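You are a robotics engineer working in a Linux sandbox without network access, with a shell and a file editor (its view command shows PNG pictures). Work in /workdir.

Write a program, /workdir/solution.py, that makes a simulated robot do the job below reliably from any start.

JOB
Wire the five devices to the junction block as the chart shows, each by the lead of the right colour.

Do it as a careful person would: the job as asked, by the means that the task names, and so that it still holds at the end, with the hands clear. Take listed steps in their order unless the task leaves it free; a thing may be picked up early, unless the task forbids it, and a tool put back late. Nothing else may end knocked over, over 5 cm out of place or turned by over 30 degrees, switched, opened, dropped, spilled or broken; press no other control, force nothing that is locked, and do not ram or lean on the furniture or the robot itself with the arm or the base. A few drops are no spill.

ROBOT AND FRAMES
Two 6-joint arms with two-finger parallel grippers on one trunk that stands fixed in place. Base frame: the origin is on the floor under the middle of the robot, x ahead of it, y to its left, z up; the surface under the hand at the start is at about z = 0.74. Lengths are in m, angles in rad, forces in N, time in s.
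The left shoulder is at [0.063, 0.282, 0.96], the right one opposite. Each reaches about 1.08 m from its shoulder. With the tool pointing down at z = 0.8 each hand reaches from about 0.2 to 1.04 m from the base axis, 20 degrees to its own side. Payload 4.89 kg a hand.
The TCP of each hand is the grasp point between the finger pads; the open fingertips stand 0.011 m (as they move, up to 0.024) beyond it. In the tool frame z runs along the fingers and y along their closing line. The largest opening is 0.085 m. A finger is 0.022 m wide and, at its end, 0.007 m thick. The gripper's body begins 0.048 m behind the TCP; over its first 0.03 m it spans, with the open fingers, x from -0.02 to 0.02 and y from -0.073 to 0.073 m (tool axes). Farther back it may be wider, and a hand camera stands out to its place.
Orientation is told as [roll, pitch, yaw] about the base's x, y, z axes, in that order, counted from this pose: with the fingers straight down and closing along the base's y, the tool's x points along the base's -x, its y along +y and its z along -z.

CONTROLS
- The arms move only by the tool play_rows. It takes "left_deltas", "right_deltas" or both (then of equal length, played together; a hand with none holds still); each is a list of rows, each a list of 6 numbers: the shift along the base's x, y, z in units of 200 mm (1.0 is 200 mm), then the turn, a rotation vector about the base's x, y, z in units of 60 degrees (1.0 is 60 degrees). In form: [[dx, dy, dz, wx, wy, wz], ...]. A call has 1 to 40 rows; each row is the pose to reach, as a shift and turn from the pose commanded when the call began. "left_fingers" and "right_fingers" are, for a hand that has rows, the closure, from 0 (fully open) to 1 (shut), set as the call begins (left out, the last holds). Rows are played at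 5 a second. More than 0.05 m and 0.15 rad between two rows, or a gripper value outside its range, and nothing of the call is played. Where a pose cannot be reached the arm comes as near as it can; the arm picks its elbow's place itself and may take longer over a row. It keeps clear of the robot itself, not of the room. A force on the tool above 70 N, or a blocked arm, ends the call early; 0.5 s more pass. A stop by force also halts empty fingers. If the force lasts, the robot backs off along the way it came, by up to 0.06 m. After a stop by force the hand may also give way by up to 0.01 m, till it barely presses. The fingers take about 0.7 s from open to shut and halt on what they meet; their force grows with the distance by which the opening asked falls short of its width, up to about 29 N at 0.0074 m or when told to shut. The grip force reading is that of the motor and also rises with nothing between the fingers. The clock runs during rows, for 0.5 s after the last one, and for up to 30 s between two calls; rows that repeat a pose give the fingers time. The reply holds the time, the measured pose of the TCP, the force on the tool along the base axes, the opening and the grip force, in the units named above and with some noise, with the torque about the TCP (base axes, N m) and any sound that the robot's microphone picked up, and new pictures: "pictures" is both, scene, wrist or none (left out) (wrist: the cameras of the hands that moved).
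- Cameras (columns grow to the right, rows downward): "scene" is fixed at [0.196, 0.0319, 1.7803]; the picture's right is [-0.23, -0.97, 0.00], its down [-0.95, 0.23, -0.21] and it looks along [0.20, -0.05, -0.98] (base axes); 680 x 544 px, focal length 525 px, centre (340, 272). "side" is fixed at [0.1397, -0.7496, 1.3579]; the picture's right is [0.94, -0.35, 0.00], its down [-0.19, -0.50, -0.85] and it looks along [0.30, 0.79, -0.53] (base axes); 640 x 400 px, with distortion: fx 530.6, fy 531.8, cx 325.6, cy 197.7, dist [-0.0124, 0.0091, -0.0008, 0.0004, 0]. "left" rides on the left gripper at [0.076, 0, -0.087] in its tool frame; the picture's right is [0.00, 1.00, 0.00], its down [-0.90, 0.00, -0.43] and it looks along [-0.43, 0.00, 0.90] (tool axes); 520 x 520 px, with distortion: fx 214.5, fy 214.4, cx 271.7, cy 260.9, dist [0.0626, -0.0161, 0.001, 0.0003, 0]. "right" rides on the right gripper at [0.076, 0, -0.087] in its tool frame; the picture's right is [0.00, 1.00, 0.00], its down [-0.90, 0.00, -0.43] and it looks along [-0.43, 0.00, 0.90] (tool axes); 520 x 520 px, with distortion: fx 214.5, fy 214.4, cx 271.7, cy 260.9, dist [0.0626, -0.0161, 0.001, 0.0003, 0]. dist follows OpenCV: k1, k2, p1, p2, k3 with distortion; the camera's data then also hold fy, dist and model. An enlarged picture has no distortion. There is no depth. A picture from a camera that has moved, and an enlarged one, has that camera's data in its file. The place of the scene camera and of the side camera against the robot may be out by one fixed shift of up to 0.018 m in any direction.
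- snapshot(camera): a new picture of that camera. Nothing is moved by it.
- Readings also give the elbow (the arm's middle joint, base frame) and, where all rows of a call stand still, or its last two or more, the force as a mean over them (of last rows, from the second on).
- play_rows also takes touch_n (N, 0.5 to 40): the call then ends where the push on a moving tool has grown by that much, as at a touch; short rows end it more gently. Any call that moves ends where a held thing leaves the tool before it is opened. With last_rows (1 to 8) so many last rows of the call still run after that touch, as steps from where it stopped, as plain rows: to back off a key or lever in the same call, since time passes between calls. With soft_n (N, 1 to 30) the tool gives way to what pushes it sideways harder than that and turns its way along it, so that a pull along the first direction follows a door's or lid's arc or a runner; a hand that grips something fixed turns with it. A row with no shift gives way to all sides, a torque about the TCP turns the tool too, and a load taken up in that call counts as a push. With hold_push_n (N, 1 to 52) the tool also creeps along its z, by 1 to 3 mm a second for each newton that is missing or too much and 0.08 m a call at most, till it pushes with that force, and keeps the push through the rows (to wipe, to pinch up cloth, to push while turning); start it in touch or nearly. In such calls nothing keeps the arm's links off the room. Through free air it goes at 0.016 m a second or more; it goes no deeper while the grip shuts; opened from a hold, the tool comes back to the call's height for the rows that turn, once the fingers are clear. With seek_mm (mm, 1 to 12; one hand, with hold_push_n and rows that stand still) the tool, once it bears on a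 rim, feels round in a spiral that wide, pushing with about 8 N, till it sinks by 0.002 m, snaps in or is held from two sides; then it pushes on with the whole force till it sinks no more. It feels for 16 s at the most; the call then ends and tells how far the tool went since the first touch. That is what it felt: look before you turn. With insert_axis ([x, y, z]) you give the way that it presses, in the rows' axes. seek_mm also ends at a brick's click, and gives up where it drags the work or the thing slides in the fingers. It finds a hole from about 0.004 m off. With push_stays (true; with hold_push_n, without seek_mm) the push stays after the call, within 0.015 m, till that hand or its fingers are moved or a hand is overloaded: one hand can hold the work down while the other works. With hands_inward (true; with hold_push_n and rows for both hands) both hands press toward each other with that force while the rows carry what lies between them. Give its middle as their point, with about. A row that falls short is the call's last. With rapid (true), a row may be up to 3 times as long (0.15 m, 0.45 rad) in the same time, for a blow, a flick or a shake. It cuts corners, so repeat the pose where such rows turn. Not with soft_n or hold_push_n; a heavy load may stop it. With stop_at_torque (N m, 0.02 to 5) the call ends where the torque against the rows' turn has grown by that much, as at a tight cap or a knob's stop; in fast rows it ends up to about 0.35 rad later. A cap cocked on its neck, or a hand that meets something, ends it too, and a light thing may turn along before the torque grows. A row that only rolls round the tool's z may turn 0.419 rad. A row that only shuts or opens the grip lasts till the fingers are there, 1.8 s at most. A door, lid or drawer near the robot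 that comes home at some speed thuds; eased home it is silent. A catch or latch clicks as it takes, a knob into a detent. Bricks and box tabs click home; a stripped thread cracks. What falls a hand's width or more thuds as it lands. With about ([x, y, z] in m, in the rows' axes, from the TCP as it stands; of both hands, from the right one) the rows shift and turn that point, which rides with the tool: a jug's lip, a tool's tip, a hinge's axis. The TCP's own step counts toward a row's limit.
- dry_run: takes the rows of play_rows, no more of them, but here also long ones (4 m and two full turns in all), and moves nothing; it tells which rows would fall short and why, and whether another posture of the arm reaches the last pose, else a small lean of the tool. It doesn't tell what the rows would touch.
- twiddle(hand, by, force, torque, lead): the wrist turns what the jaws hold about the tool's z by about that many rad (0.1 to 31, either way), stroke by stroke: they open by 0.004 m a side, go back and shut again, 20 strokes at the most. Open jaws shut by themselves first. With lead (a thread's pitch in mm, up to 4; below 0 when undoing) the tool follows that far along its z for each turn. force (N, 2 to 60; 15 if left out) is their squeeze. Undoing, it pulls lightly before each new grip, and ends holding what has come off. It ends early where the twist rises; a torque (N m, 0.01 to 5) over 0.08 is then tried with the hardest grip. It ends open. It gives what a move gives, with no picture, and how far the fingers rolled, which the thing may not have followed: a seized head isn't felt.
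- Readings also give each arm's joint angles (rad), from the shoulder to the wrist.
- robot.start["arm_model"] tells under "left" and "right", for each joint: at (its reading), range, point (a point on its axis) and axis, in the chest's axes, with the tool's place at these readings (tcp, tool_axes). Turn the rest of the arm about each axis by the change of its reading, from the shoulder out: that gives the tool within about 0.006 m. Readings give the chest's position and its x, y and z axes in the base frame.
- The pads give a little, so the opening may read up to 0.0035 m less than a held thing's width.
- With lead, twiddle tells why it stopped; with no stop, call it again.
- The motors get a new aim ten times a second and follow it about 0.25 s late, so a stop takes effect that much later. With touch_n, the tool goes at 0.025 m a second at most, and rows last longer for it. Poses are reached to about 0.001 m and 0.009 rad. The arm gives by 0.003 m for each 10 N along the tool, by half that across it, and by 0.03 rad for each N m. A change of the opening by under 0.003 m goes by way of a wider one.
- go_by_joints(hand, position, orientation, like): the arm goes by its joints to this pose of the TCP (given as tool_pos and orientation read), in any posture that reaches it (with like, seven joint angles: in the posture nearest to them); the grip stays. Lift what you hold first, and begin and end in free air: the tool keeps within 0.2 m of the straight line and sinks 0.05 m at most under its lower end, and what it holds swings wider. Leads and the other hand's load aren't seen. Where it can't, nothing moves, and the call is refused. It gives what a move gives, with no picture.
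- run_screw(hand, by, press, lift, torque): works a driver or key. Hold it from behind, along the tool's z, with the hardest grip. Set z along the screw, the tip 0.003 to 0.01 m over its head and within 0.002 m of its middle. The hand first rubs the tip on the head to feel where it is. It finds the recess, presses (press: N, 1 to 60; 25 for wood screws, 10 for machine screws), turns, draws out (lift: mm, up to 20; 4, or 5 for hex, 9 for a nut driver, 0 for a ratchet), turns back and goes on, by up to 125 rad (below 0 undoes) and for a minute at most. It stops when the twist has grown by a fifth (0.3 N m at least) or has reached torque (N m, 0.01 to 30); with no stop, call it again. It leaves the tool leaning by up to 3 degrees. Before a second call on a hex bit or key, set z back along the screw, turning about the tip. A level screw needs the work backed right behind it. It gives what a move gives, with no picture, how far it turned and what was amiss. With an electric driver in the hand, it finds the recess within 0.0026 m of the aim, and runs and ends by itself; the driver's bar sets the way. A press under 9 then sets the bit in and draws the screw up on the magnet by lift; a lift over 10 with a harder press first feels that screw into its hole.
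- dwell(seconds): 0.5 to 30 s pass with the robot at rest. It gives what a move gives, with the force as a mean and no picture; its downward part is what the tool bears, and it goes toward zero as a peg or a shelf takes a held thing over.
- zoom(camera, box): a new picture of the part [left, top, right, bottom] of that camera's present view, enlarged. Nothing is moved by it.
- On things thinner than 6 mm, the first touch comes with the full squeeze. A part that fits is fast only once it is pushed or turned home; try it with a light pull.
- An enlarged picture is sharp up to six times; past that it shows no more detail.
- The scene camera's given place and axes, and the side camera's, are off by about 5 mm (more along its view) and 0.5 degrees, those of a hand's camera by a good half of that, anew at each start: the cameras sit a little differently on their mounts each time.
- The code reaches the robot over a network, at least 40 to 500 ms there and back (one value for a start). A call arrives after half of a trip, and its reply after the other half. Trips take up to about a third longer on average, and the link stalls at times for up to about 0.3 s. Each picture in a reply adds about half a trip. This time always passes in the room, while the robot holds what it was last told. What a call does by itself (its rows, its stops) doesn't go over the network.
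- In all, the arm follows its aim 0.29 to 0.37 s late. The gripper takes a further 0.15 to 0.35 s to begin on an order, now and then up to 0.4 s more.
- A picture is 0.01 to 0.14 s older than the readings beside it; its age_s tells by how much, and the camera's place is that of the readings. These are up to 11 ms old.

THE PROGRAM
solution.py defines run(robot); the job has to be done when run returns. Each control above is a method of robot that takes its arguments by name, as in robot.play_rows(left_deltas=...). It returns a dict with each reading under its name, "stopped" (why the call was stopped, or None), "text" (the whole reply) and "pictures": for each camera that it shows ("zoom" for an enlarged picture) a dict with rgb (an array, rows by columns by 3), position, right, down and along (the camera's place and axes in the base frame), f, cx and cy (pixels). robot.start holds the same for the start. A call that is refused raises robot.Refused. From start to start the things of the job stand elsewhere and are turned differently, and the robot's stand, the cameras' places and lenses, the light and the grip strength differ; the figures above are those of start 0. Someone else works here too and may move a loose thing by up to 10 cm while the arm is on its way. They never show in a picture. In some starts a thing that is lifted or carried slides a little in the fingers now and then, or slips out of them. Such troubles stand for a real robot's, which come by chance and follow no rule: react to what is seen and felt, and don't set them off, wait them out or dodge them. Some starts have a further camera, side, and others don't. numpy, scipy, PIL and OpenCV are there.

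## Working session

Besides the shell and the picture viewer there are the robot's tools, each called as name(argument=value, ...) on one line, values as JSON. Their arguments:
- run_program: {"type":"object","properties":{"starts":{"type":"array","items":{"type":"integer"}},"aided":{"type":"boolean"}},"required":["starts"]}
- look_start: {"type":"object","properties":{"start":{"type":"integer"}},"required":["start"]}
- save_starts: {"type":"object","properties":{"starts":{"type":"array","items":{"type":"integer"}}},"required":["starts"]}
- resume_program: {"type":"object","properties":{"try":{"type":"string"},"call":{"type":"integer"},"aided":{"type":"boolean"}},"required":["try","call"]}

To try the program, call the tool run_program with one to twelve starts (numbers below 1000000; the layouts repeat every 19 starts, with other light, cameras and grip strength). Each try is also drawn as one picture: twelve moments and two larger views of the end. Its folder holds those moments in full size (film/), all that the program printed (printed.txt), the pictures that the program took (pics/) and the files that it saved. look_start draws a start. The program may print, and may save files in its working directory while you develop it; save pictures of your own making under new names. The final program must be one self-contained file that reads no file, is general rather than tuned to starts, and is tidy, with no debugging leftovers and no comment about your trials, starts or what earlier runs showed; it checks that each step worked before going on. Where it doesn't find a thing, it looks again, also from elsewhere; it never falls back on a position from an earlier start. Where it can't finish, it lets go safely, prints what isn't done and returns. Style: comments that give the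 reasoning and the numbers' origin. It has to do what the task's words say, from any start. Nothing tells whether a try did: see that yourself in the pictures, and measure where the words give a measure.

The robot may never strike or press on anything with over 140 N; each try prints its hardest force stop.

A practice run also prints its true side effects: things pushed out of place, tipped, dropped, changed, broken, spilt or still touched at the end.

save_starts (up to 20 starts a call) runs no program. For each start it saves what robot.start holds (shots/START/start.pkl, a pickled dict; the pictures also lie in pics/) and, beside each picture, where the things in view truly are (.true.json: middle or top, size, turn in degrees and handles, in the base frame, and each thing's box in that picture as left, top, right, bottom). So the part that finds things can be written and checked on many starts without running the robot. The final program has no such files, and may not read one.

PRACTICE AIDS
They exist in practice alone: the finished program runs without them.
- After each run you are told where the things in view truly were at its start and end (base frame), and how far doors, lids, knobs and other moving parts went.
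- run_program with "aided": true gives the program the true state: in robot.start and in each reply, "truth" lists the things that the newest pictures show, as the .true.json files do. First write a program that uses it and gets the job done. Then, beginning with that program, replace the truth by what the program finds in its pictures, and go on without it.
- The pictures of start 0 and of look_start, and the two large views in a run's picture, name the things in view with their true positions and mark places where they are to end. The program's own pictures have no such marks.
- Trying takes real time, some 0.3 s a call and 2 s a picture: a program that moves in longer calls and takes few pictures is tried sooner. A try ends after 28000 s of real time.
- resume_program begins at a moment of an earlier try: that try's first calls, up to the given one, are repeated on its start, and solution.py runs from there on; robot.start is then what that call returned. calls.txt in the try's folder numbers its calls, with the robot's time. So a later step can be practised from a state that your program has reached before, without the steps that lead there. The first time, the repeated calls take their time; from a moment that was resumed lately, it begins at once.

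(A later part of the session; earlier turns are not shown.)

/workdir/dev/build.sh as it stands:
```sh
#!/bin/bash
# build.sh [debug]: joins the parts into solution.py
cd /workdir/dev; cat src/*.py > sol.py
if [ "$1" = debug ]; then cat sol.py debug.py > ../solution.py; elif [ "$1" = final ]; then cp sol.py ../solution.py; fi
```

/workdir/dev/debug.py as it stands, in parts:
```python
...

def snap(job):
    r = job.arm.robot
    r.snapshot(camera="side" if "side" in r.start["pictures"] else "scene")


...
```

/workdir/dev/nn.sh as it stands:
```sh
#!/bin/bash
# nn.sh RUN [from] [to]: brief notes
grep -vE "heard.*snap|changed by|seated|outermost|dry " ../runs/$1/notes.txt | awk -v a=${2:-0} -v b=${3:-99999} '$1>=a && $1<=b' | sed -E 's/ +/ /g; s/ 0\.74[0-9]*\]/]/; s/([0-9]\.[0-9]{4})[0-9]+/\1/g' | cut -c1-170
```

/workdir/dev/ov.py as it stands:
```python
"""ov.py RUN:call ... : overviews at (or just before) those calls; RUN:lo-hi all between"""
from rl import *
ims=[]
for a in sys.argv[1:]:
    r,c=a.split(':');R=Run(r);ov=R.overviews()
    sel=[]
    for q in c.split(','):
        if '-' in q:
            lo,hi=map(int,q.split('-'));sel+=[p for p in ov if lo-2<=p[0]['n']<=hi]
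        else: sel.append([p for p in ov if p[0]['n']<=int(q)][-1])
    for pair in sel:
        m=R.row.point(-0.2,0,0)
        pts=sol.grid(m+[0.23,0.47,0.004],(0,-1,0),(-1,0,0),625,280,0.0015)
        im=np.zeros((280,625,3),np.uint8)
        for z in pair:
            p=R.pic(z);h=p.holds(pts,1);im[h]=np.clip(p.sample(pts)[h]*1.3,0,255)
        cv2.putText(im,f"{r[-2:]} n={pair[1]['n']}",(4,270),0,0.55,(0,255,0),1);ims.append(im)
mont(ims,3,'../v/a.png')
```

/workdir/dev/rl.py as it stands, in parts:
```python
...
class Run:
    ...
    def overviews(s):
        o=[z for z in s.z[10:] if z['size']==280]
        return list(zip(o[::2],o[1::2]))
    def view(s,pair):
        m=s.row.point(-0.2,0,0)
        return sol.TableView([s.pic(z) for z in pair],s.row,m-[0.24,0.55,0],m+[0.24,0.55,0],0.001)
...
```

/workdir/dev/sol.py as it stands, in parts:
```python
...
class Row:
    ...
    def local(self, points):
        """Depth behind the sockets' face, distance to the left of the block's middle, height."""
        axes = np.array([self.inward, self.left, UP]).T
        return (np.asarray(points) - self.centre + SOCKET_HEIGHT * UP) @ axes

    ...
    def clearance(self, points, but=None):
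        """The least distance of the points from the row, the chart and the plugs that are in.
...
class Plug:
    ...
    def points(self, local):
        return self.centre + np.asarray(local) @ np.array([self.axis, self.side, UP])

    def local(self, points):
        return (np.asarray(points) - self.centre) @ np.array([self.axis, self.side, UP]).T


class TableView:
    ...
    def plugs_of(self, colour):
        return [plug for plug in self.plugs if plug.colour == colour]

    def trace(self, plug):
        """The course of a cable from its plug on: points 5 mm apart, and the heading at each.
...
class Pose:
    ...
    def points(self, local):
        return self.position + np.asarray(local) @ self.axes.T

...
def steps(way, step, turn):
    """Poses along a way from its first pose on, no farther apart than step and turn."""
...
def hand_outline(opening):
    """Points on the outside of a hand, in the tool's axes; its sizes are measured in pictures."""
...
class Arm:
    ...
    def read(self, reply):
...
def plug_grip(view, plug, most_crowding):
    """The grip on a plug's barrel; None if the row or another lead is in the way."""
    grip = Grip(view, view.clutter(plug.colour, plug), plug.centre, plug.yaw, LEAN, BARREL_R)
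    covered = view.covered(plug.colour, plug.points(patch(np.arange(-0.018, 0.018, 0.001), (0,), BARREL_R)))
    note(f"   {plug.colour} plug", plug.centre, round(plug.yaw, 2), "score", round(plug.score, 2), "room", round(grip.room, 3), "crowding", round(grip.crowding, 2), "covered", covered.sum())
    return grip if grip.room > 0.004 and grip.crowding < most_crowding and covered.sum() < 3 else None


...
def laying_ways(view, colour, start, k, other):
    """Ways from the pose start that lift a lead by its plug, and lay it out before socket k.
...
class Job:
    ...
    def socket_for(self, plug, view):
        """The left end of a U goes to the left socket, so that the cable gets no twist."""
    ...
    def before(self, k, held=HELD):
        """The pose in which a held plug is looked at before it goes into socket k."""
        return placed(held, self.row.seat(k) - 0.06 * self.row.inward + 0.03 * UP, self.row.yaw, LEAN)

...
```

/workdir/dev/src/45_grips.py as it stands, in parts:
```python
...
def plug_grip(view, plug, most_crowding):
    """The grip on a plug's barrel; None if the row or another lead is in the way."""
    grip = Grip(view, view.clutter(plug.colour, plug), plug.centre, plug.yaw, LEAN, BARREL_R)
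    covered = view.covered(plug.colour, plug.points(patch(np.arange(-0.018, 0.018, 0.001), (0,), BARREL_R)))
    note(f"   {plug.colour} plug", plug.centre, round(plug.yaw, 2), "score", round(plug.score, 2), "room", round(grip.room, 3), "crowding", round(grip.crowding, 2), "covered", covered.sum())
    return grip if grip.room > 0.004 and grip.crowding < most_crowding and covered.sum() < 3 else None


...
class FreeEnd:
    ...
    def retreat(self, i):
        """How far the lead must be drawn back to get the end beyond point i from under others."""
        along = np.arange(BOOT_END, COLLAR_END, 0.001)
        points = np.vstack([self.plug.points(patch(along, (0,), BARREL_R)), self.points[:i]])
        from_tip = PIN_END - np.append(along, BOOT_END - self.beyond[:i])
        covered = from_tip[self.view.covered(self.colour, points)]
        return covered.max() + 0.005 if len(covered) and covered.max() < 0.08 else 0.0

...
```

```bash
cd /workdir/dev; ls -ld --time-style=full-iso ../runs/019_*/notes.txt | awk '{print $7,$9}'; sed -i 's/np.arange(-0.018, 0.018, 0.001)/np.arange(-0.018, 0.01, 0.001)/; s/along = np.arange(BOOT_END, COLLAR_END, 0.001)/along = np.arange(BOOT_END, BARREL_END, 0.001)/' src/45_grips.py; for r in 57 59 61 68; do echo == $r; ./nn.sh 019_start$r | grep -E "jolt|anew|held|lay down|pop|thud|no room|out of reach|short|no pinch|gone" | cut -c1-110; done
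```

```text
07:26:13.538007007 ../runs/019_start57/notes.txt
06:22:12.264710591 ../runs/019_start59/notes.txt
06:59:02.844862336 ../runs/019_start61/notes.txt
07:30:12.993132635 ../runs/019_start68/notes.txt
== 57
 58 to 0 held [-0.3426 0.4715 0.132 ] 0.006 0.92
 119 no pinch
 120 anew 0 True
 125 heard 126 pop
 131 to 0 held [1.3637 0.4822 0.8552] 0.015 0.88
 174 jolt [ 0.4303 0.0332 0.7791 -1.173 ] [1.4 0.3 1.2] 0.0032
 175 jolt [ 0.4301 0.0336 0.779 -1.173 ] [0. 0.3 1.9] 0.0032
 176 jolt [ 0.4308 0.0329 0.7791 -1.173 ] [0.7 0. 0.7] 0.0032
 177 jolt [ 0.4297 0.0332 0.779 -1.173 ] [-0.3 -0.3 1.6] 0.0032
 218 jolt [ 0.4078 -0.0537 0.7784 1.372 ] [-0.1 0. 0.2] 0.0033
 438 to 9 held [ 0.7356 -0.1362 0.1618] 0.063 0.81
 448 anew 9 True
 453 heard 454 pop
 459 to 9 held [0.1722 0.1916 0.2675] 0.036 0.84
 517 no pinch
 518 anew 9 True
 523 heard 524 pop
 529 to 9 held [0.7794 0.0919 0.1096] 0.037 0.82
 732 to 8 held [ 0.9377 0.101 -0.1925] 0.029 0.89
 751 to 12 held [-0.7336 0.4695 -0.4307] 0.017 0.87
 778 jolt [ 0.417 -0.3447 0.7821 0.924 ] [ 1. 0.8 -0.1] 0.0024
 779 jolt [ 0.4155 -0.3488 0.7799 0.934 ] [ 4.3 0.8 -0.2] 0.0024
 786 no pinch
 788 anew 0 True
 793 heard 794 pop
 799 to 0 held [1.3665 0.2512 0.9043] 0.016 0.91
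 816 jolt [ 0.4788 0.1329 0.7787 -0.876 ] [ 0.2 -0.2 1.6] 0.0033
 817 jolt [ 0.4789 0.1328 0.7787 -0.876 ] [0. 0.5 1. ] 0.0033
 818 jolt [ 0.4793 0.1325 0.7786 -0.876 ] [ 0. -1.3 1.1] 0.0033
 819 jolt [ 0.4794 0.1323 0.7786 -0.876 ] [ 0.7 -0.7 0.7] 0.0033
== 59
 42 out of reach
 50 jolt [ 0.374 0.0848 0.7757 -1.495 ] [0.1 0.6 2. ] 0.0035
 51 jolt [ 0.3748 0.085 0.7748 -1.495 ] [ 0.2 -0.4 -0.1] 0.0035
 66 heard 67 thud
 85 to 2 held [-0.1134 0.722 -1.0123] 0.032 0.81
 95 anew 2 True
 100 heard 101 pop
 106 to 2 held [-0.1592 0.2157 -0.5079] 0.005 0.86
 126 to 9 held [-0.1551 0.2808 -0.9223] -0.001 0.84
 148 to 8 held [ 0.8004 0.4466 -0.5752] 0.004 0.81
 167 to 12 held [-0.2593 0.25 0.1977] -0.007 0.87
 189 to 4 held [-0.5691 0.7528 -0.5053] 0.026 0.88
 208 to 0 held [0.1945 0.6466 0.5727] 0.047 0.81
 231 to 5 held [ 0.2826 0.2969 -0.2231] 0.017 0.82
 241 anew 5 True
 246 heard 247 pop
 252 to 5 held [ 0.1158 0.6117 -0.5864] 0.011 0.81
 271 to 11 held [0.3026 0.8232 2.6369] -0.197 0.82
 294 to 7 held [0.722 0.7681 0.3472] 0.046 0.81
 313 to 1 held [0.9161 0.025 0.5506] 0.072 0.71
== 61
 284 to 8 held [ 0.9899 0.1413 -0.7789] 0.013 0.91
 303 to 12 held [-0.1611 0.468 -0.1309] 0.005 0.9
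 396 to 0 held [-0.4964 0.5412 0.0258] 0.034 0.91
 458 no pinch
 460 anew 0 True
 465 heard 466 pop
 471 to 0 held [-0.121 0.5815 0.8571] 0.025 0.89
 704 heard 705 thud, thud
 708 no pinch
 709 anew 0 True
 714 heard 715 pop
 720 to 0 held [1.0515 0.2607 0.6966] 0.05 0.82
== 68
 52 jolt [ 0.3824 -0.0515 0.7753 -1.331 ] [0.1 1.2 0.1] 0.0039
 53 jolt [ 0.3832 -0.0504 0.774 -1.331 ] [-0.4 0.7 0.2] 0.0039
 54 jolt [ 0.3832 -0.0512 0.7736 -1.331 ] [ 0.3 -0.1 0. ] 0.0039
 301 to 12 held [-0.2463 -0.3304 0.0255] 0.029 0.88
 320 to 8 held [ 0.4073 -0.2532 2.6424] -0.126 0.89
 459 to 9 held [ 0.9148 -0.5674 3.5721] -0.016 0.87
 471 anew 9 True
 476 heard 477 pop
 482 to 9 held [ 0.3493 -0.1739 -0.6999] 0.0 0.87
 536 no pinch
 537 anew 9 True
 542 heard 543 pop
 548 to 9 held [ 0.0257 -0.122 -0.4603] 0.004 0.9
 580 to 2 held [ 0.7269 -0.4789 2.1189] -0.159 0.85
 645 to 7 held [ 2.0483 -0.6661 1.7705] -0.083 0.79
 723 no pinch
 726 anew 7 True
 731 heard 732 pop
 737 to 7 held [ 2.6355 -0.4504 -0.0682] 0.038 0.79
 815 no pinch
 816 anew 7 True
 821 heard 822 pop
 827 to 7 held [ 0.661 -0.3199 -1.2835] -0.003 0.84
```

```bash
cd /workdir/dev; ./nn.sh 019_start61 0 130 | cut -c1-150; grep outermost ../runs/019_start61/notes.txt | head -12; python ov.py 019_start61:30-110 019_start59:30-400
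```

```text
 21 row [0.5593 0.36 0.7811] [0.5597 0.0725 0.7811] [ 0.5598 -0.31 0.781 ] 0.0002
 24 chart [(array([0, 1, 2, 3, 4]), np.float64(0.52)), (array([0, 1, 2, 3, 4]), np.float64(0.5)), (array([1, 4, 6, 2, 5]), np.float64(0.19))]
 27 edge -0.3439
 30 ROUND 0 red 1 clock 68.3
 30 red plug [0.307 0.1953] -1.14 score 1.59 room 0.045 crowding 0.37 covered 6
 30 red plug [0.2626 0.1802] -1.07 score 1.59 room 0.045 crowding 0.0 covered 6
 31 shift [5.0, 3.142, 0.12, 0.022, 0.0, 0.08, 0.0] 0.24 [0.2891 0.2388 0.7672 2. ] -> [0.3775 0.0833 0.7732 2. ] top 0.804
 33 close 0.045 0.0 [0. 0. 0.]
 37 take high -0.0003 width 0.0035
 43 ROUND 1 red 2 clock 117.0
 43 red plug [0.4096 0.0528] -0.9 score 1.52 room 0.045 crowding 0.01 covered 7
 44 shift [5.0, 0.0, 0.12, 0.023, 0.0, 0.04, -0.5] 0.18 [ 0.384 0.0897 0.7672 -0.9049] -> [ 0.3908 0.0395 0.7732 -1.4049] top 0.804
 46 close 0.045 0.0 [-0.0008 -0.0006 0. ]
 50 take high -0.0 width 0.0027
 56 ROUND 2 red 3 clock 157.4
 56 red plug [0.4108 0.0008] -0.94 score 1.57 room 0.045 crowding 0.0 covered 7
 57 shift [5.0, 0.0, 0.12, 0.023, 0.0, 0.037, -0.5] 0.18 [ 0.3864 0.0384 0.7672 -0.9449] -> [ 0.3771 -0.0054 0.7732 -1.4449] top 0.804
 59 close 0.045 0.0 [0. 0. 0.]
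 63 take high -0.0 width 0.0035
 69 ROUND 3 red 4 clock 197.8
 69 red plug [ 0.4206 -0.0095] -0.62 score 1.55 room 0.045 crowding 0.0 covered 6
 70 shift [5.0, 3.142, 0.12, 0.022, 0.0, 0.034, -0.5] 0.2 [0.3834 0.0193 0.7672 2.52 ] -> [ 0.3768 -0.022 0.7732 2.02 ] top 0.804
 72 close 0.045 0.0 [-0.0006 -0.0008 0. ]
 76 take high -0.0008 width 0.0036
 82 ROUND 4 red 5 clock 241.5
 82 red plug [ 0.4089 -0.0539] -0.91 score 1.55 room 0.045 crowding 0.0 covered 6
 83 shift [5.0, -0.6, 0.12, 0.022, 0.0, 0.037, -0.5] 0.24 [ 0.382 -0.0177 0.7672 -1.5966] -> [ 0.3749 -0.0656 0.7732 -1.4966] top 0.804
 85 close 0.045 0.0 [0. 0. 0.]
 89 take high -0.0001 width 0.0041
 95 ROUND 5 red 6 clock 283.1
 95 red plug [ 0.386 -0.1046] -1.2 score 1.56 room 0.045 crowding 0.0 covered 6
 96 shift [5.0, 3.142, 0.12, 0.022, 0.0, 0.026, -0.25] 0.18 [ 0.3703 -0.0603 0.7672 1.94 ] -> [ 0.4063 -0.0033 0.7732 1.69 ] top 0.804
 98 close 0.045 0.0 [0. 0. 0.]
 102 take high 0.0002 width 0.0027
 108 ROUND 6 red 7 clock 325.1
 108 red plug [ 0.4358 -0.037] -0.78 score 1.54 room 0.045 crowding 0.0 covered 6
 109 shift [8.0, 3.142, 0.12, 0.022, 0.0, 0.057, -0.75] 0.25 [0.3926 0.0072 0.7672 2.5429] -> [ 0.3941 -0.0184 0.7732 1.7929] top 0.816
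 111 close 0.045 0.0 [-0.0006 -0.0008 0. ]
 115 take high 0.0002 width 0.0036
 121 ROUND 7 red 8 clock 367.1
 121 red plug [ 0.4103 -0.0774] -1.22 score 1.55 room 0.045 crowding 0.0 covered 6
 122 shift [14.0, 0.0, 0.12, 0.022, 0.0, 0.043, -0.25] 0.24 [ 0.3717 0.0009 0.7672 -0.5883] -> [ 0.4225 0.0653 0.7732 -0.8383] top 0.838
 124 close 0.045 0.0 [0. 0. 0.]
 128 take high 0.0004 width 0.0037
  30      outermost yellow 0.201
  30      outermost blue -0.049
  30      outermost red -0.051
  30      outermost green 0.102
  30      outermost white 0.216
  43      outermost yellow 0.2
  43      outermost blue -0.05
  43      outermost red -0.032
  43      outermost green 0.101
  43      outermost white 0.216
  56      outermost yellow 0.2
  56      outermost blue -0.039
```

View /workdir/v/a.png

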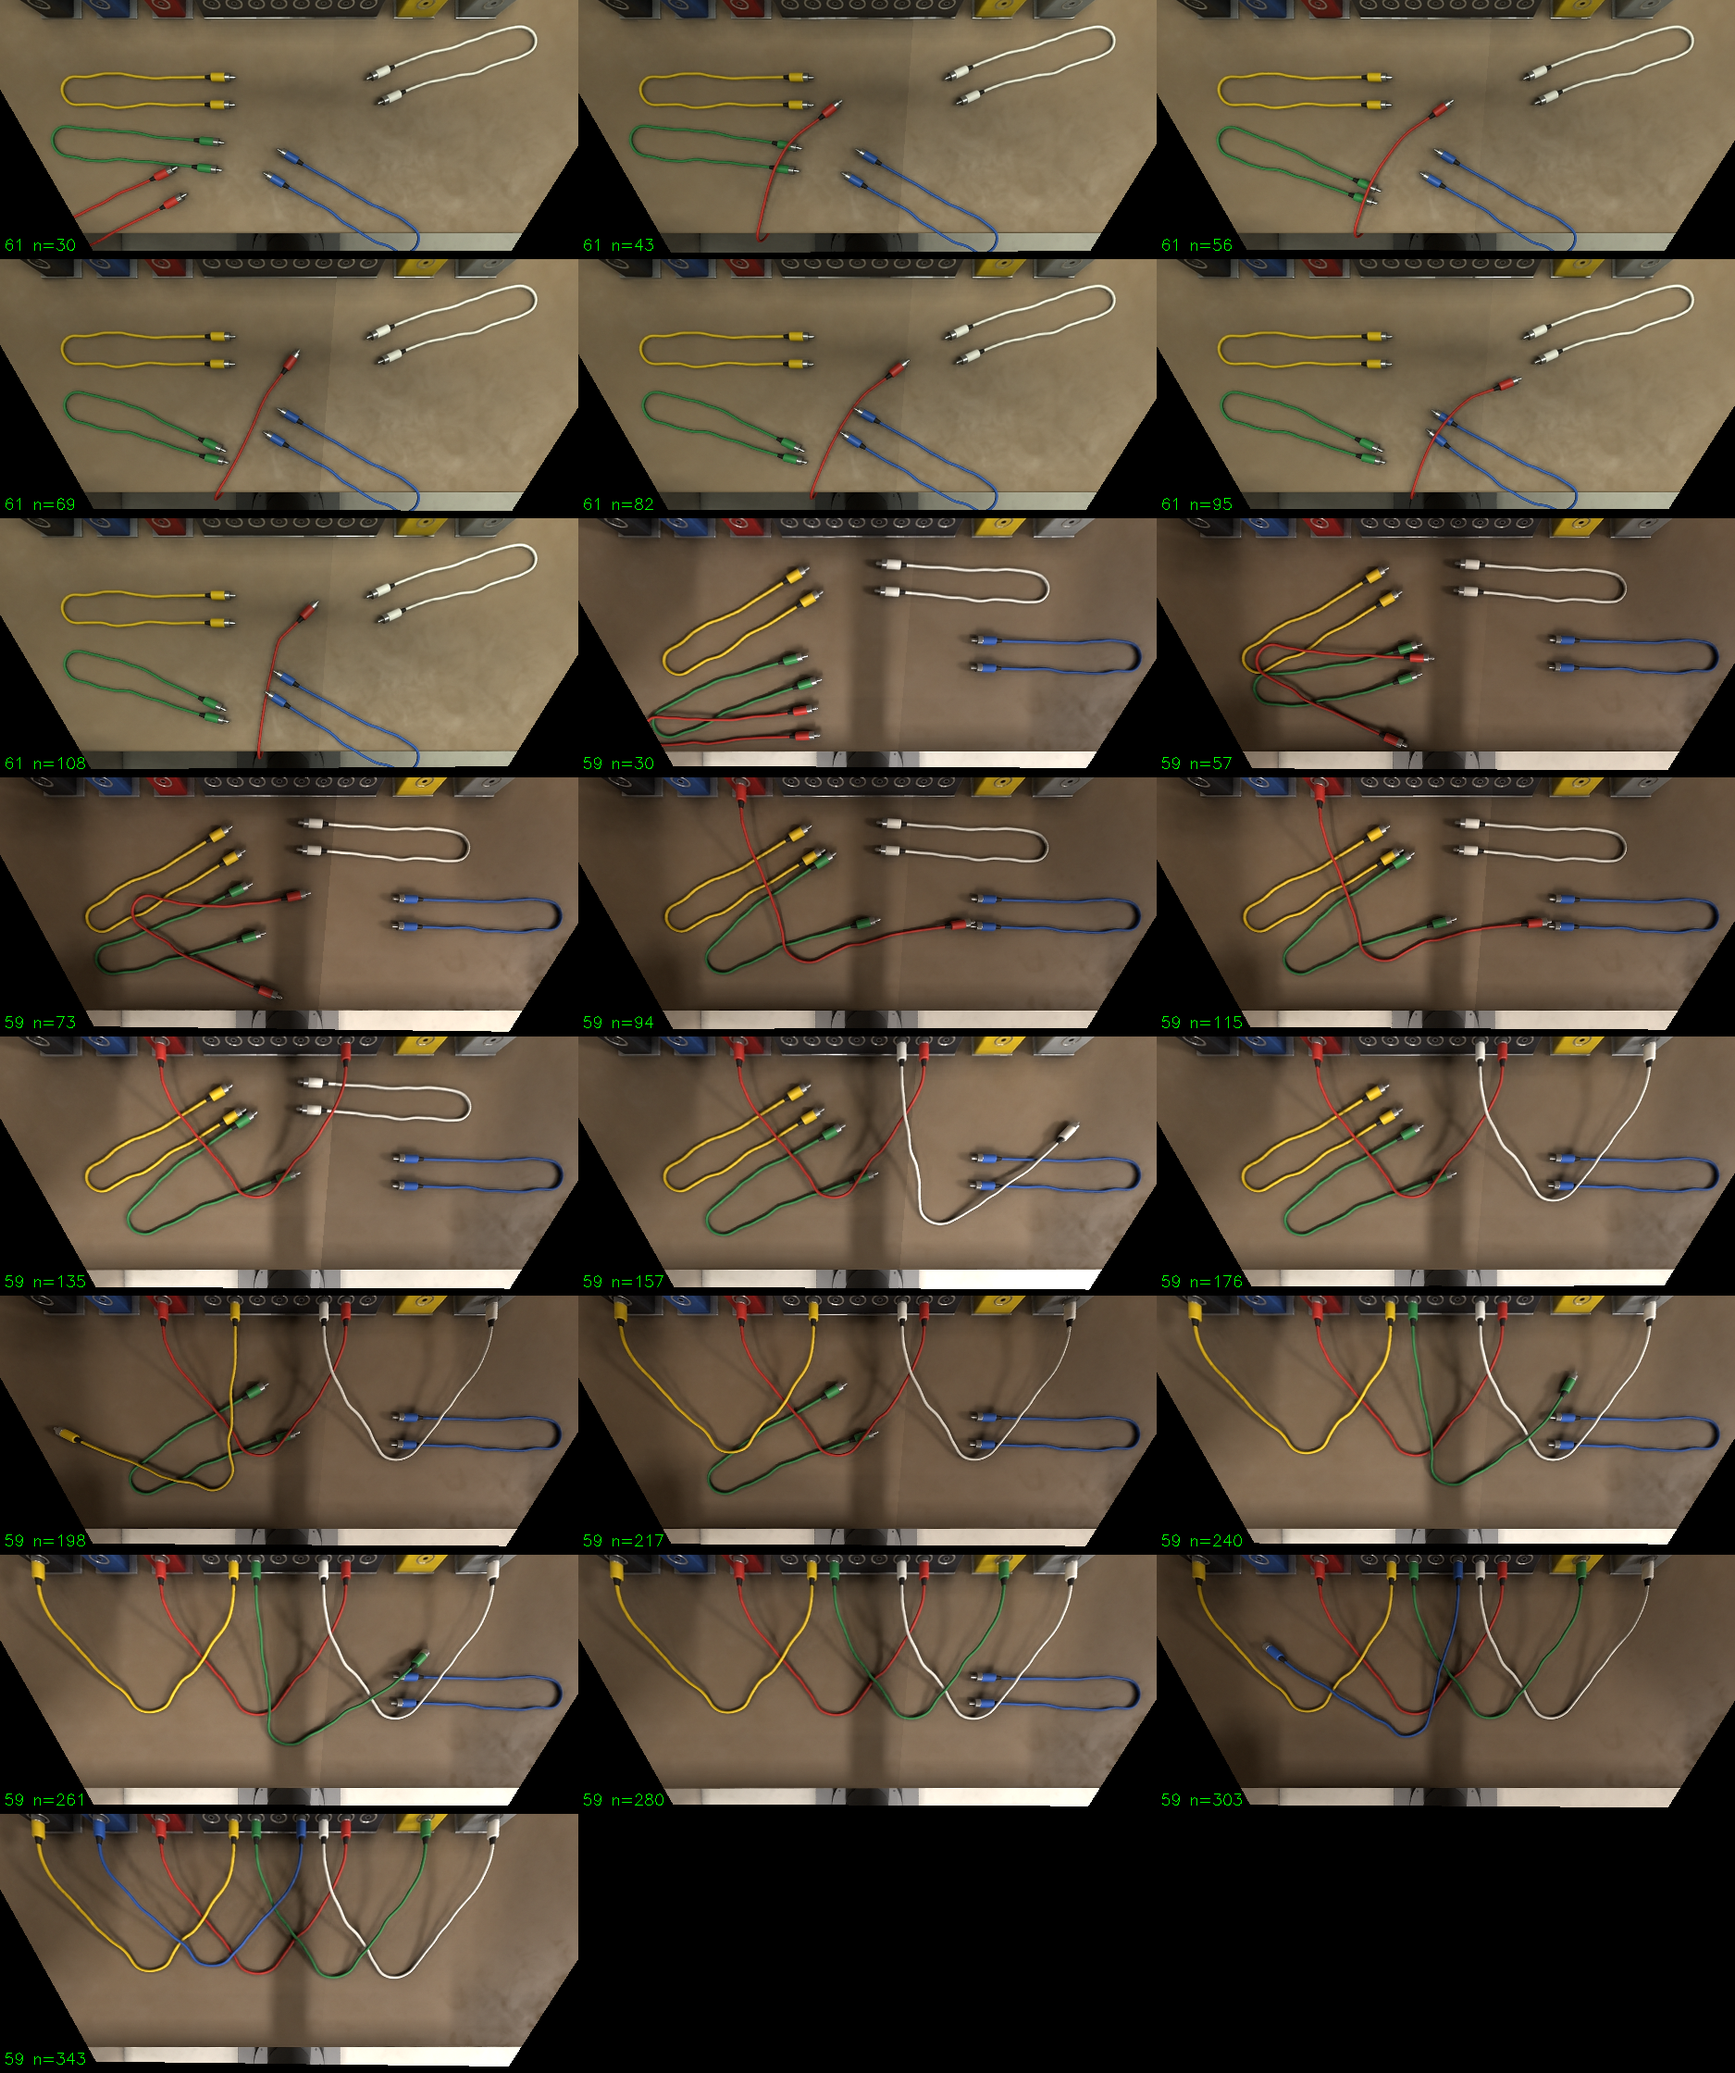

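```bash
cd /workdir/dev; awk '$1>=30 && $1<=75' ../runs/019_start59/notes.txt | grep -v outermost | cut -c1-260; echo; grep -h "dry " ../runs/019_*/notes.txt | sed -E 's/^ *[0-9]+ +dry //' | cut -c1-200 | head -40
```

```text
  30 ROUND 0 red 1 clock 74.8
  30    red plug [0.2783 0.0988 0.748 ] -1.41 score 1.52 room 0.045 crowding 0.17 covered 0
  30    lay out 0.2 [ 0.3955 -0.1098  0.7432] [0.2789 0.1113 0.7432]
  33    red plug [0.2782 0.0997 0.748 ] -1.44 score 1.49 room 0.045 crowding 0.19 covered 6
  33    red plug [0.2382 0.0955 0.748 ] -1.52 score 1.5 room 0.045 crowding 0.02 covered 0
  33    lay out 0.2 [0.4552 0.2652 0.7432] [0.3182 0.0561 0.7432]
  33       dry right hand would fall short: row 3, 9, 10 (row 3: the arm would meet the robot's body; short by 0.003 m and 0.0 rad; another posture of the arm reaches the last pose)
  35       dry left hand would fall short: row 3 (row 3: the arm would meet the robot's body; short by 0.023 m and 0.0 rad; another posture of the arm reaches the last pose)
  36    lay out 0.2 [0.3954 0.0852 0.7432] [ 0.2728 -0.1328  0.7432]
  36       dry left hand would fall short: row 3 (row 3: the arm would meet the robot's body; short by 0.023 m and 0.0 rad; another posture of the arm reaches the last pose)
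  37       dry right hand would fall short: row 4 (row 4: the arm would meet the robot's body; short by 0.003 m and 0.0 rad; another posture of the arm reaches the last pose)
  38    lay out 0.1 [0.4552 0.2652 0.7432] [0.3182 0.0561 0.7432]
  38       dry right hand would fall short: row 4, 9, 10 (row 4: the arm would meet the robot's body; short by 0.003 m and 0.0 rad; another posture of the arm reaches the last pose)
  39       dry left hand would fall short: row 3 (row 3: the arm would meet the robot's body; short by 0.023 m and 0.0 rad; another posture of the arm reaches the last pose)
  40    lay out 0.0 [0.3954 0.0852 0.7432] [ 0.2728 -0.1328  0.7432]
  40       dry left hand would fall short: row 3 (row 3: the arm would meet the robot's body; short by 0.023 m and 0.0 rad; another posture of the arm reaches the last pose)
  41       dry right hand would fall short: row 4 (row 4: the arm would meet the robot's body; short by 0.003 m and 0.0 rad; another posture of the arm reaches the last pose)
  42    out of reach
  43    shift [5.0, 0.0, 0.12, 0.016, 0.007, 0.041, 0.0] 0.19 [ 0.2724  0.1433  0.7668 -1.5005] -> [ 0.3746  0.0846  0.7728 -1.5005] top 0.804
  45    close 0.045 0.0 [0.001  0.0001 0.    ]
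  49    take high 0.0001 width 0.0035
  49       stopped 50 stopped in row 12 (left hand): the force on the tool changed by as much as was asked; the 
  50    jolt [ 0.374   0.0848  0.7757 -1.495 ] [0.1 0.6 2. ] 0.0035
  50       stopped 51 stopped in row 2 (left hand): the force on the tool changed by as much as was asked; the c
  51    jolt [ 0.3748  0.085   0.7748 -1.495 ] [ 0.2 -0.4 -0.1] 0.0035
  57 ROUND 1 red 2 clock 138.5
  57    red plug [0.3631 0.0375 0.748 ] -1.68 score 1.4 room 0.045 crowding 1.34 covered 1
  57    red plug [0.2334 0.0791 0.748 ] -1.99 score 1.41 room 0.045 crowding 0.06 covered 0
  57    lay out 0.2 [0.4552 0.2652 0.7432] [0.3182 0.0561 0.7432]
  60    red plug [0.2323 0.0797 0.748 ] -2.05 score 1.41 room 0.045 crowding 0.0 covered 6
  61    shift [5.0, 0.6, 0.12, 0.017, 0.0, 0.023, 0.25] 0.21 [ 0.3664  0.0825  0.7668 -0.9883] -> [ 0.387   0.0243  0.7728 -1.3383] top 0.804
  63    close 0.045 0.0 [-0.001  0.     0.   ]
  66       heard 67 thud
  67    take high 0.0001 width 0.0033
  73 ROUND 2 red 3 clock 191.9
  73    red plug [ 0.3965 -0.016   0.748 ] -1.41 score 1.57 room 0.045 crowding 0.0 covered 0
  73    lay out 0.2 [ 0.3955 -0.1098  0.7432] [0.2789 0.1113 0.7432]

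right hand would fall short: row 8 (row 8: joint 3 at its end (1 is at the shoulder); short by 0.012 m and 0.0 rad; another posture of the arm reaches the last pose)
right hand would fall short: row 8 (row 8: joint 3 at its end (1 is at the shoulder); short by 0.016 m and 0.0 rad; another posture of the arm reaches the last pose)
right hand would fall short: row 8 (row 8: joint 3 at its end (1 is at the shoulder); short by 0.015 m and 0.0 rad; another posture of the arm reaches the last pose)
right hand would fall short: row 8 (row 8: joint 3 at its end (1 is at the shoulder); short by 0.017 m and 0.0 rad; another posture of the arm reaches the last pose)
right hand would fall short: row 8 (row 8: joint 3 at its end (1 is at the shoulder); short by 0.012 m and 0.0 rad; another posture of the arm reaches the last pose)
left hand would fall short: row 8 (row 8: joint 3 at its end (1 is at the shoulder); short by 0.007 m and 0.0 rad; another posture of the arm reaches the last pose)
left hand would fall short: row 8 (row 8: joint 3 at its end (1 is at the shoulder); short by 0.007 m and 0.0 rad; another posture of the arm reaches the last pose)
right hand would fall short: row 8, 9 (row 8: joint 3 at its end (1 is at the shoulder); short by 0.037 m and 0.0 rad; another posture of the arm reaches the last pose)
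right hand would fall short: row 3, 9, 10 (row 3: the arm would meet the robot's body; short by 0.003 m and 0.0 rad; another posture of the arm reaches the last pose)
left hand would fall short: row 3 (row 3: the arm would meet the robot's body; short by 0.023 m and 0.0 rad; another posture of the arm reaches the last pose)
left hand would fall short: row 3 (row 3: the arm would meet the robot's body; short by 0.023 m and 0.0 rad; another posture of the arm reaches the last pose)
right hand would fall short: row 4 (row 4: the arm would meet the robot's body; short by 0.003 m and 0.0 rad; another posture of the arm reaches the last pose)
right hand would fall short: row 4, 9, 10 (row 4: the arm would meet the robot's body; short by 0.003 m and 0.0 rad; another posture of the arm reaches the last pose)
left hand would fall short: row 3 (row 3: the arm would meet the robot's body; short by 0.023 m and 0.0 rad; another posture of the arm reaches the last pose)
left hand would fall short: row 3 (row 3: the arm would meet the robot's body; short by 0.023 m and 0.0 rad; another posture of the arm reaches the last pose)
right hand would fall short: row 4 (row 4: the arm would meet the robot's body; short by 0.003 m and 0.0 rad; another posture of the arm reaches the last pose)
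left hand would fall short: row 8, 9 (row 8: joint 3 at its end (1 is at the shoulder); short by 0.048 m and 0.0 rad; another posture of the arm reaches the last pose)
right hand would fall short: row 8, 9 (row 8: joint 3 at its end (1 is at the shoulder); short by 0.06 m and 0.0 rad; another posture of the arm reaches the last pose)
left hand would fall short: row 8, 9 (row 8: joint 6 at its end (1 is at the shoulder); short by 0.01 m and 1.152 rad; another posture of the arm reaches the last pose)
left hand would fall short: row 9, 10 (row 9: joint 6 at its end (1 is at the shoulder); short by 0.009 m and 1.414 rad; another posture of the arm reaches the last pose)
left hand would fall short: row 8 (row 8: joint 3 at its end (1 is at the shoulder); short by 0.023 m and 0.0 rad; another posture of the arm reaches the last pose)
left hand would fall short: row 9 (row 9: joint 3 at its end (1 is at the shoulder); short by 0.023 m and 0.0 rad; another posture of the arm reaches the last pose)
right hand would fall short: row 8, 9 (row 8: joint 6 at its end (1 is at the shoulder); short by 0.002 m and 0.244 rad; another posture of the arm reaches the last pose)
left hand would fall short: row 7, 8 (row 7: joint 6 at its end (1 is at the shoulder); short by 0.016 m and 0.419 rad; another posture of the arm reaches the last pose)
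left hand would fall short: row 9 (row 9: joint 3 at its end (1 is at the shoulder); short by 0.019 m and 0.0 rad; another posture of the arm reaches the last pose)
left hand would fall short: row 9, 10 (row 9: joint 3 at its end (1 is at the shoulder); short by 0.084 m and 0.471 rad; another posture of the arm reaches the last pose)
left hand would fall short: row 9, 10 (row 9: joint 3 at its end (1 is at the shoulder); short by 0.081 m and 0.576 rad; another posture of the arm reaches the last pose)
right hand would fall short: row 8 (row 8: joint 3 at its end (1 is at the shoulder); short by 0.005 m and 0.0 rad; another posture of the arm reaches the last pose)
right hand would fall short: row 8, 9 (row 8: joint 3 at its end (1 is at the shoulder); short by 0.037 m and 0.0 rad; another posture of the arm reaches the last pose)
left hand would fall short: row 8, 9 (row 8: joint 6 at its end (1 is at the shoulder); short by 0.02 m and 1.518 rad; another posture of the arm reaches the last pose)
left hand would fall short: row 4, 5, 6, 7, 8, 9 (row 4: joint 6 at its end (1 is at the shoulder); short by 0.009 m and 1.414 rad; another posture of the arm reaches the last pose)
right hand would fall short: row 7, 8 (row 7: joint 3 at its end (1 is at the shoulder); short by 0.047 m and 0.0 rad; another posture of the arm reaches the last pose)
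left hand would fall short: row 9, 10 (row 9: joint 6 at its end (1 is at the shoulder); short by 0.006 m and 1.379 rad; another posture of the arm reaches the last pose)
```

```bash
cd /workdir/dev; python - <<'E'
s=open('debug.py').read()
s=s[:s.index('\n\ndef snap(job)')]
open('debug.py','w').write(s)
E
./build.sh debug; cat > t_off.py <<'E'
from rl import *
import types
for name in sys.argv[1:]:
    R=Run(name); pair=R.overviews()[1]
    R.row.edge=-0.345
    v=R.view(pair)
    J=types.SimpleNamespace(row=R.row,wiring={'yellow':[0,4],'blue':[1,7],'red':[2,9],'green':[5,11],'white':[8,12]})
    sol.note=lambda *a:None
    out=[]
    for p in v.plugs:
        g=sol.plug_grip(v,p,0.5); k=sol.Job.socket_for(J,p,v)
        side=sum(p.local(o.centre)[1] for o in v.plugs_of(p.colour))
        y=v.trace(p)[1]
        s=f"{p.colour[0]}{k}{'+' if g else '-'}({y[0]-y[-1]:.1f},{100*side:.0f})"
        if g:
            w=next(sol.laying_ways(v,p.colour,g.pose,k,sum(J.wiring[p.colour])-k))
            c=min(R.row.clearance(q.points(sol.hand_outline(0.014))) for q in sol.steps([g.pose]+w[0]+w[1]+[sol.Job.before(J,k)],0.02,0.13))
            s+=f"c{1000*c:.0f}"
        out.append(s)
    print(name[-2:],' '.join(out))
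E
python t_off.py $(cd ../runs; ls -d 017_* 015_*[2-9] | grep -v start50) 2>&1 | cut -c1-200
```

```text
42 y4+(3.1,4)c45 y0+(-3.2,-4)c30 b1+(-0.1,-4)c45 b7+(0.2,4)c45 r9+(0.3,5)c45 r2+(0.0,-5)c45 g11+(3.1,4)c45 g5+(-3.1,-4)c45 w8+(-3.1,-4)c44 w12-(3.1,4)
43 y4+(3.2,5)c45 y0+(-3.2,-5)c45 b1+(-3.1,-4)c45 b7+(3.1,4)c45 r9+(3.1,3)c45 r2+(-1.1,-3)c45 g11+(3.1,5)c45 g11+(3.5,-5)c31 w8-(-3.1,-4) w12-(3.1,4)
45 y4+(3.1,4)c16 y0-(-3.1,-4) b1+(-3.4,-3)c45 b7+(3.4,4)c45 r2+(-3.2,-4)c45 r9+(3.2,4)c45 g11-(3.1,4) g5+(-3.1,-5)c45 w8-(-3.1,-5) w12+(3.2,5)c45
47 y4+(3.2,4)c45 y0+(-3.1,-4)c25 b1+(-3.1,-4)c45 b7-(3.1,4) r9+(0.1,4)c45 r2+(0.1,-4)c45 g5+(-3.1,-4)c45 g11+(3.1,4)c45 w8+(-3.1,-4)c45 w12+(3.1,4)c45
48 y4+(3.1,4)c31 y0-(-3.1,-4) b1+(-3.1,-4)c45 b7+(3.2,5)c45 r9+(3.1,4)c45 r2+(-3.1,-4)c45 g11+(3.1,4)c45 g5+(-3.1,-4)c45 w8+(-3.1,-5)c45 w12+(3.2,5)c9
49 y4+(3.1,3)c28 y0-(-3.0,-3) b1+(-3.1,-4)c45 b7+(3.1,4)c45 r2+(-3.1,-4)c45 r9+(3.1,4)c45 g11+(3.1,4)c45 g5+(-3.2,-4)c45 w12+(3.2,4)c23 w8+(-3.1,-4)c45
52 y4+(3.1,4)c45 y0+(-3.1,-4)c45 b1+(-3.1,-4)c45 b7+(3.1,4)c45 r9+(3.1,4)c45 r2+(-3.1,-4)c45 g11+(0.1,4)c45 g5+(0.1,-4)c45 w8-(-3.1,-4) w12-(3.1,4)
53 y4+(3.1,4)c36 y0-(-3.2,-4) b7-(3.1,4) b1+(-3.1,-4)c45 r2-(0.0,-4) r9+(0.1,4)c45 g11+(3.1,4)c45 g5+(-3.1,-4)c45 w8+(-3.1,-4)c45 w12+(3.1,4)c45
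54 y0-(-3.1,0) b1+(-3.1,-4)c45 b7+(3.1,4)c45 r9+(3.1,4)c45 r2+(-3.1,-4)c45 g11+(3.1,4)c45 g5+(-3.2,-4)c45 w8-(-3.1,-4) w12+(3.1,4)c18
55 y0-(-3.1,-4) y4-(3.1,4) b7+(3.2,-4)c25 b7-(3.8,4) r9+(3.1,4)c45 r2+(-3.2,-4)c45 g11+(3.1,4)c45 g5+(-3.2,-4)c45 w12-(3.2,4) w8+(-3.1,-4)c31
57 y4-(3.1,4) y0-(-3.1,-4) b7+(3.1,-4)c45 b1+(-3.2,5)c38 r9+(3.2,4)c45 r2+(-3.2,-4)c45 g11+(3.1,4)c45 g5+(-3.2,-4)c45 w8+(-3.1,-3)c45 w12+(3.1,3)c45
58 y4+(3.2,5)c12 y0-(-3.1,-4) b1+(-3.1,-6)c45 b7+(3.2,6)c45 r9+(3.1,5)c45 r2+(-3.2,-5)c45 g11+(3.1,4)c45 g11+(3.6,-4)c45 w12+(3.2,4)c33 w8+(-3.1,-4)c45
59 y4+(3.0,4)c45 y0+(-3.3,-4)c17 b1+(-3.1,-4)c45 b7+(3.2,4)c45 r2+(-0.5,-4)c45 r9+(0.2,4)c45 g5+(-3.1,-4)c45 g11+(3.1,4)c45 w8+(-3.1,-4)c34 w12-(3.2,4)
60 y4+(3.1,4)c45 y0+(-3.1,-4)c38 b1+(-3.1,-4)c45 b7+(3.1,4)c45 r9+(-0.2,4)c45 r2+(-0.5,-4)c45 g5-(-3.3,-2) g11-(3.3,2) w12+(3.1,4)c18 w8+(-3.1,-4)c45
61 y4+(3.1,4)c45 y0+(-3.1,-4)c29 b1+(-0.1,-4)c45 b7+(0.3,4)c45 r9+(0.3,5)c45 r2+(0.0,-5)c45 g11+(3.1,4)c45 g5+(-3.1,-4)c45 w12-(3.1,4) w8+(-3.1,-4)c44
63 y4+(3.1,4)c45 y0+(-3.1,-4)c45 b1+(-3.1,-4)c45 b7+(3.2,4)c45 r9+(0.2,4)c45 r2+(0.2,-4)c45 g5-(0.0,-4) g11+(0.2,4)c45 w8+(-3.1,-4)c32 w12-(3.3,4)
65 y4+(3.1,4)c45 y0+(-3.1,-4)c42 b1+(-3.1,-4)c45 b7+(3.1,4)c45 r9+(3.1,4)c45 r2+(-3.2,-4)c45 g5+(-3.1,-4)c45 g11-(3.2,4) w8-(-3.1,-4) w12-(3.2,4)
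68 y4+(3.1,3)c29 y0-(-3.0,-3) b1+(-3.1,-4)c45 b7+(3.1,4)c45 r9+(3.1,4)c45 r2+(-3.2,-4)c45 g5+(-3.2,-4)c45 g11+(3.1,4)c45 w8+(-3.1,-4)c45 w12+(3.1,4)c24
69 y4+(3.1,4)c30 y0-(-3.1,-4) b1+(-3.1,-4)c45 b7+(3.1,4)c45 r9+(-0.1,4)c45 r2+(-0.5,-4)c45 g11+(-0.1,4)c45 g5+(-0.1,-4)c45 w8+(-3.1,-3)c45 w12+(3.1,3)c45
70 y0-(-3.1,-4) y4+(3.1,4)c30 b7+(3.1,4)c45 b1+(-3.1,-4)c45 r9+(0.2,4)c45 r2+(0.3,-4)c45 g11+(3.1,4)c45 g5+(-3.1,-4)c45 w8+(-3.1,-4)c31 w12-(3.1,4)
72 y0-(-3.2,-4) y4+(3.1,4)c35 b1+(-3.1,-4)c45 b7-(3.1,4) r9+(0.1,4)c45 r2-(0.0,-4) g11+(3.1,4)c45 g5+(-3.1,-4)c45 w8+(-3.1,-4)c45 w12+(3.2,4)c45
75 y4+(3.1,4)c40 y0+(-3.1,-4)c15 b1-(-2.4,4) b7+(3.2,-4)c39 r9+(2.9,7)c45 r2-(-2.9,-7) g11+(3.2,4)c45 g5+(-3.1,-4)c45 w12+(3.1,4)c35 w8+(-3.1,-4)c45
```

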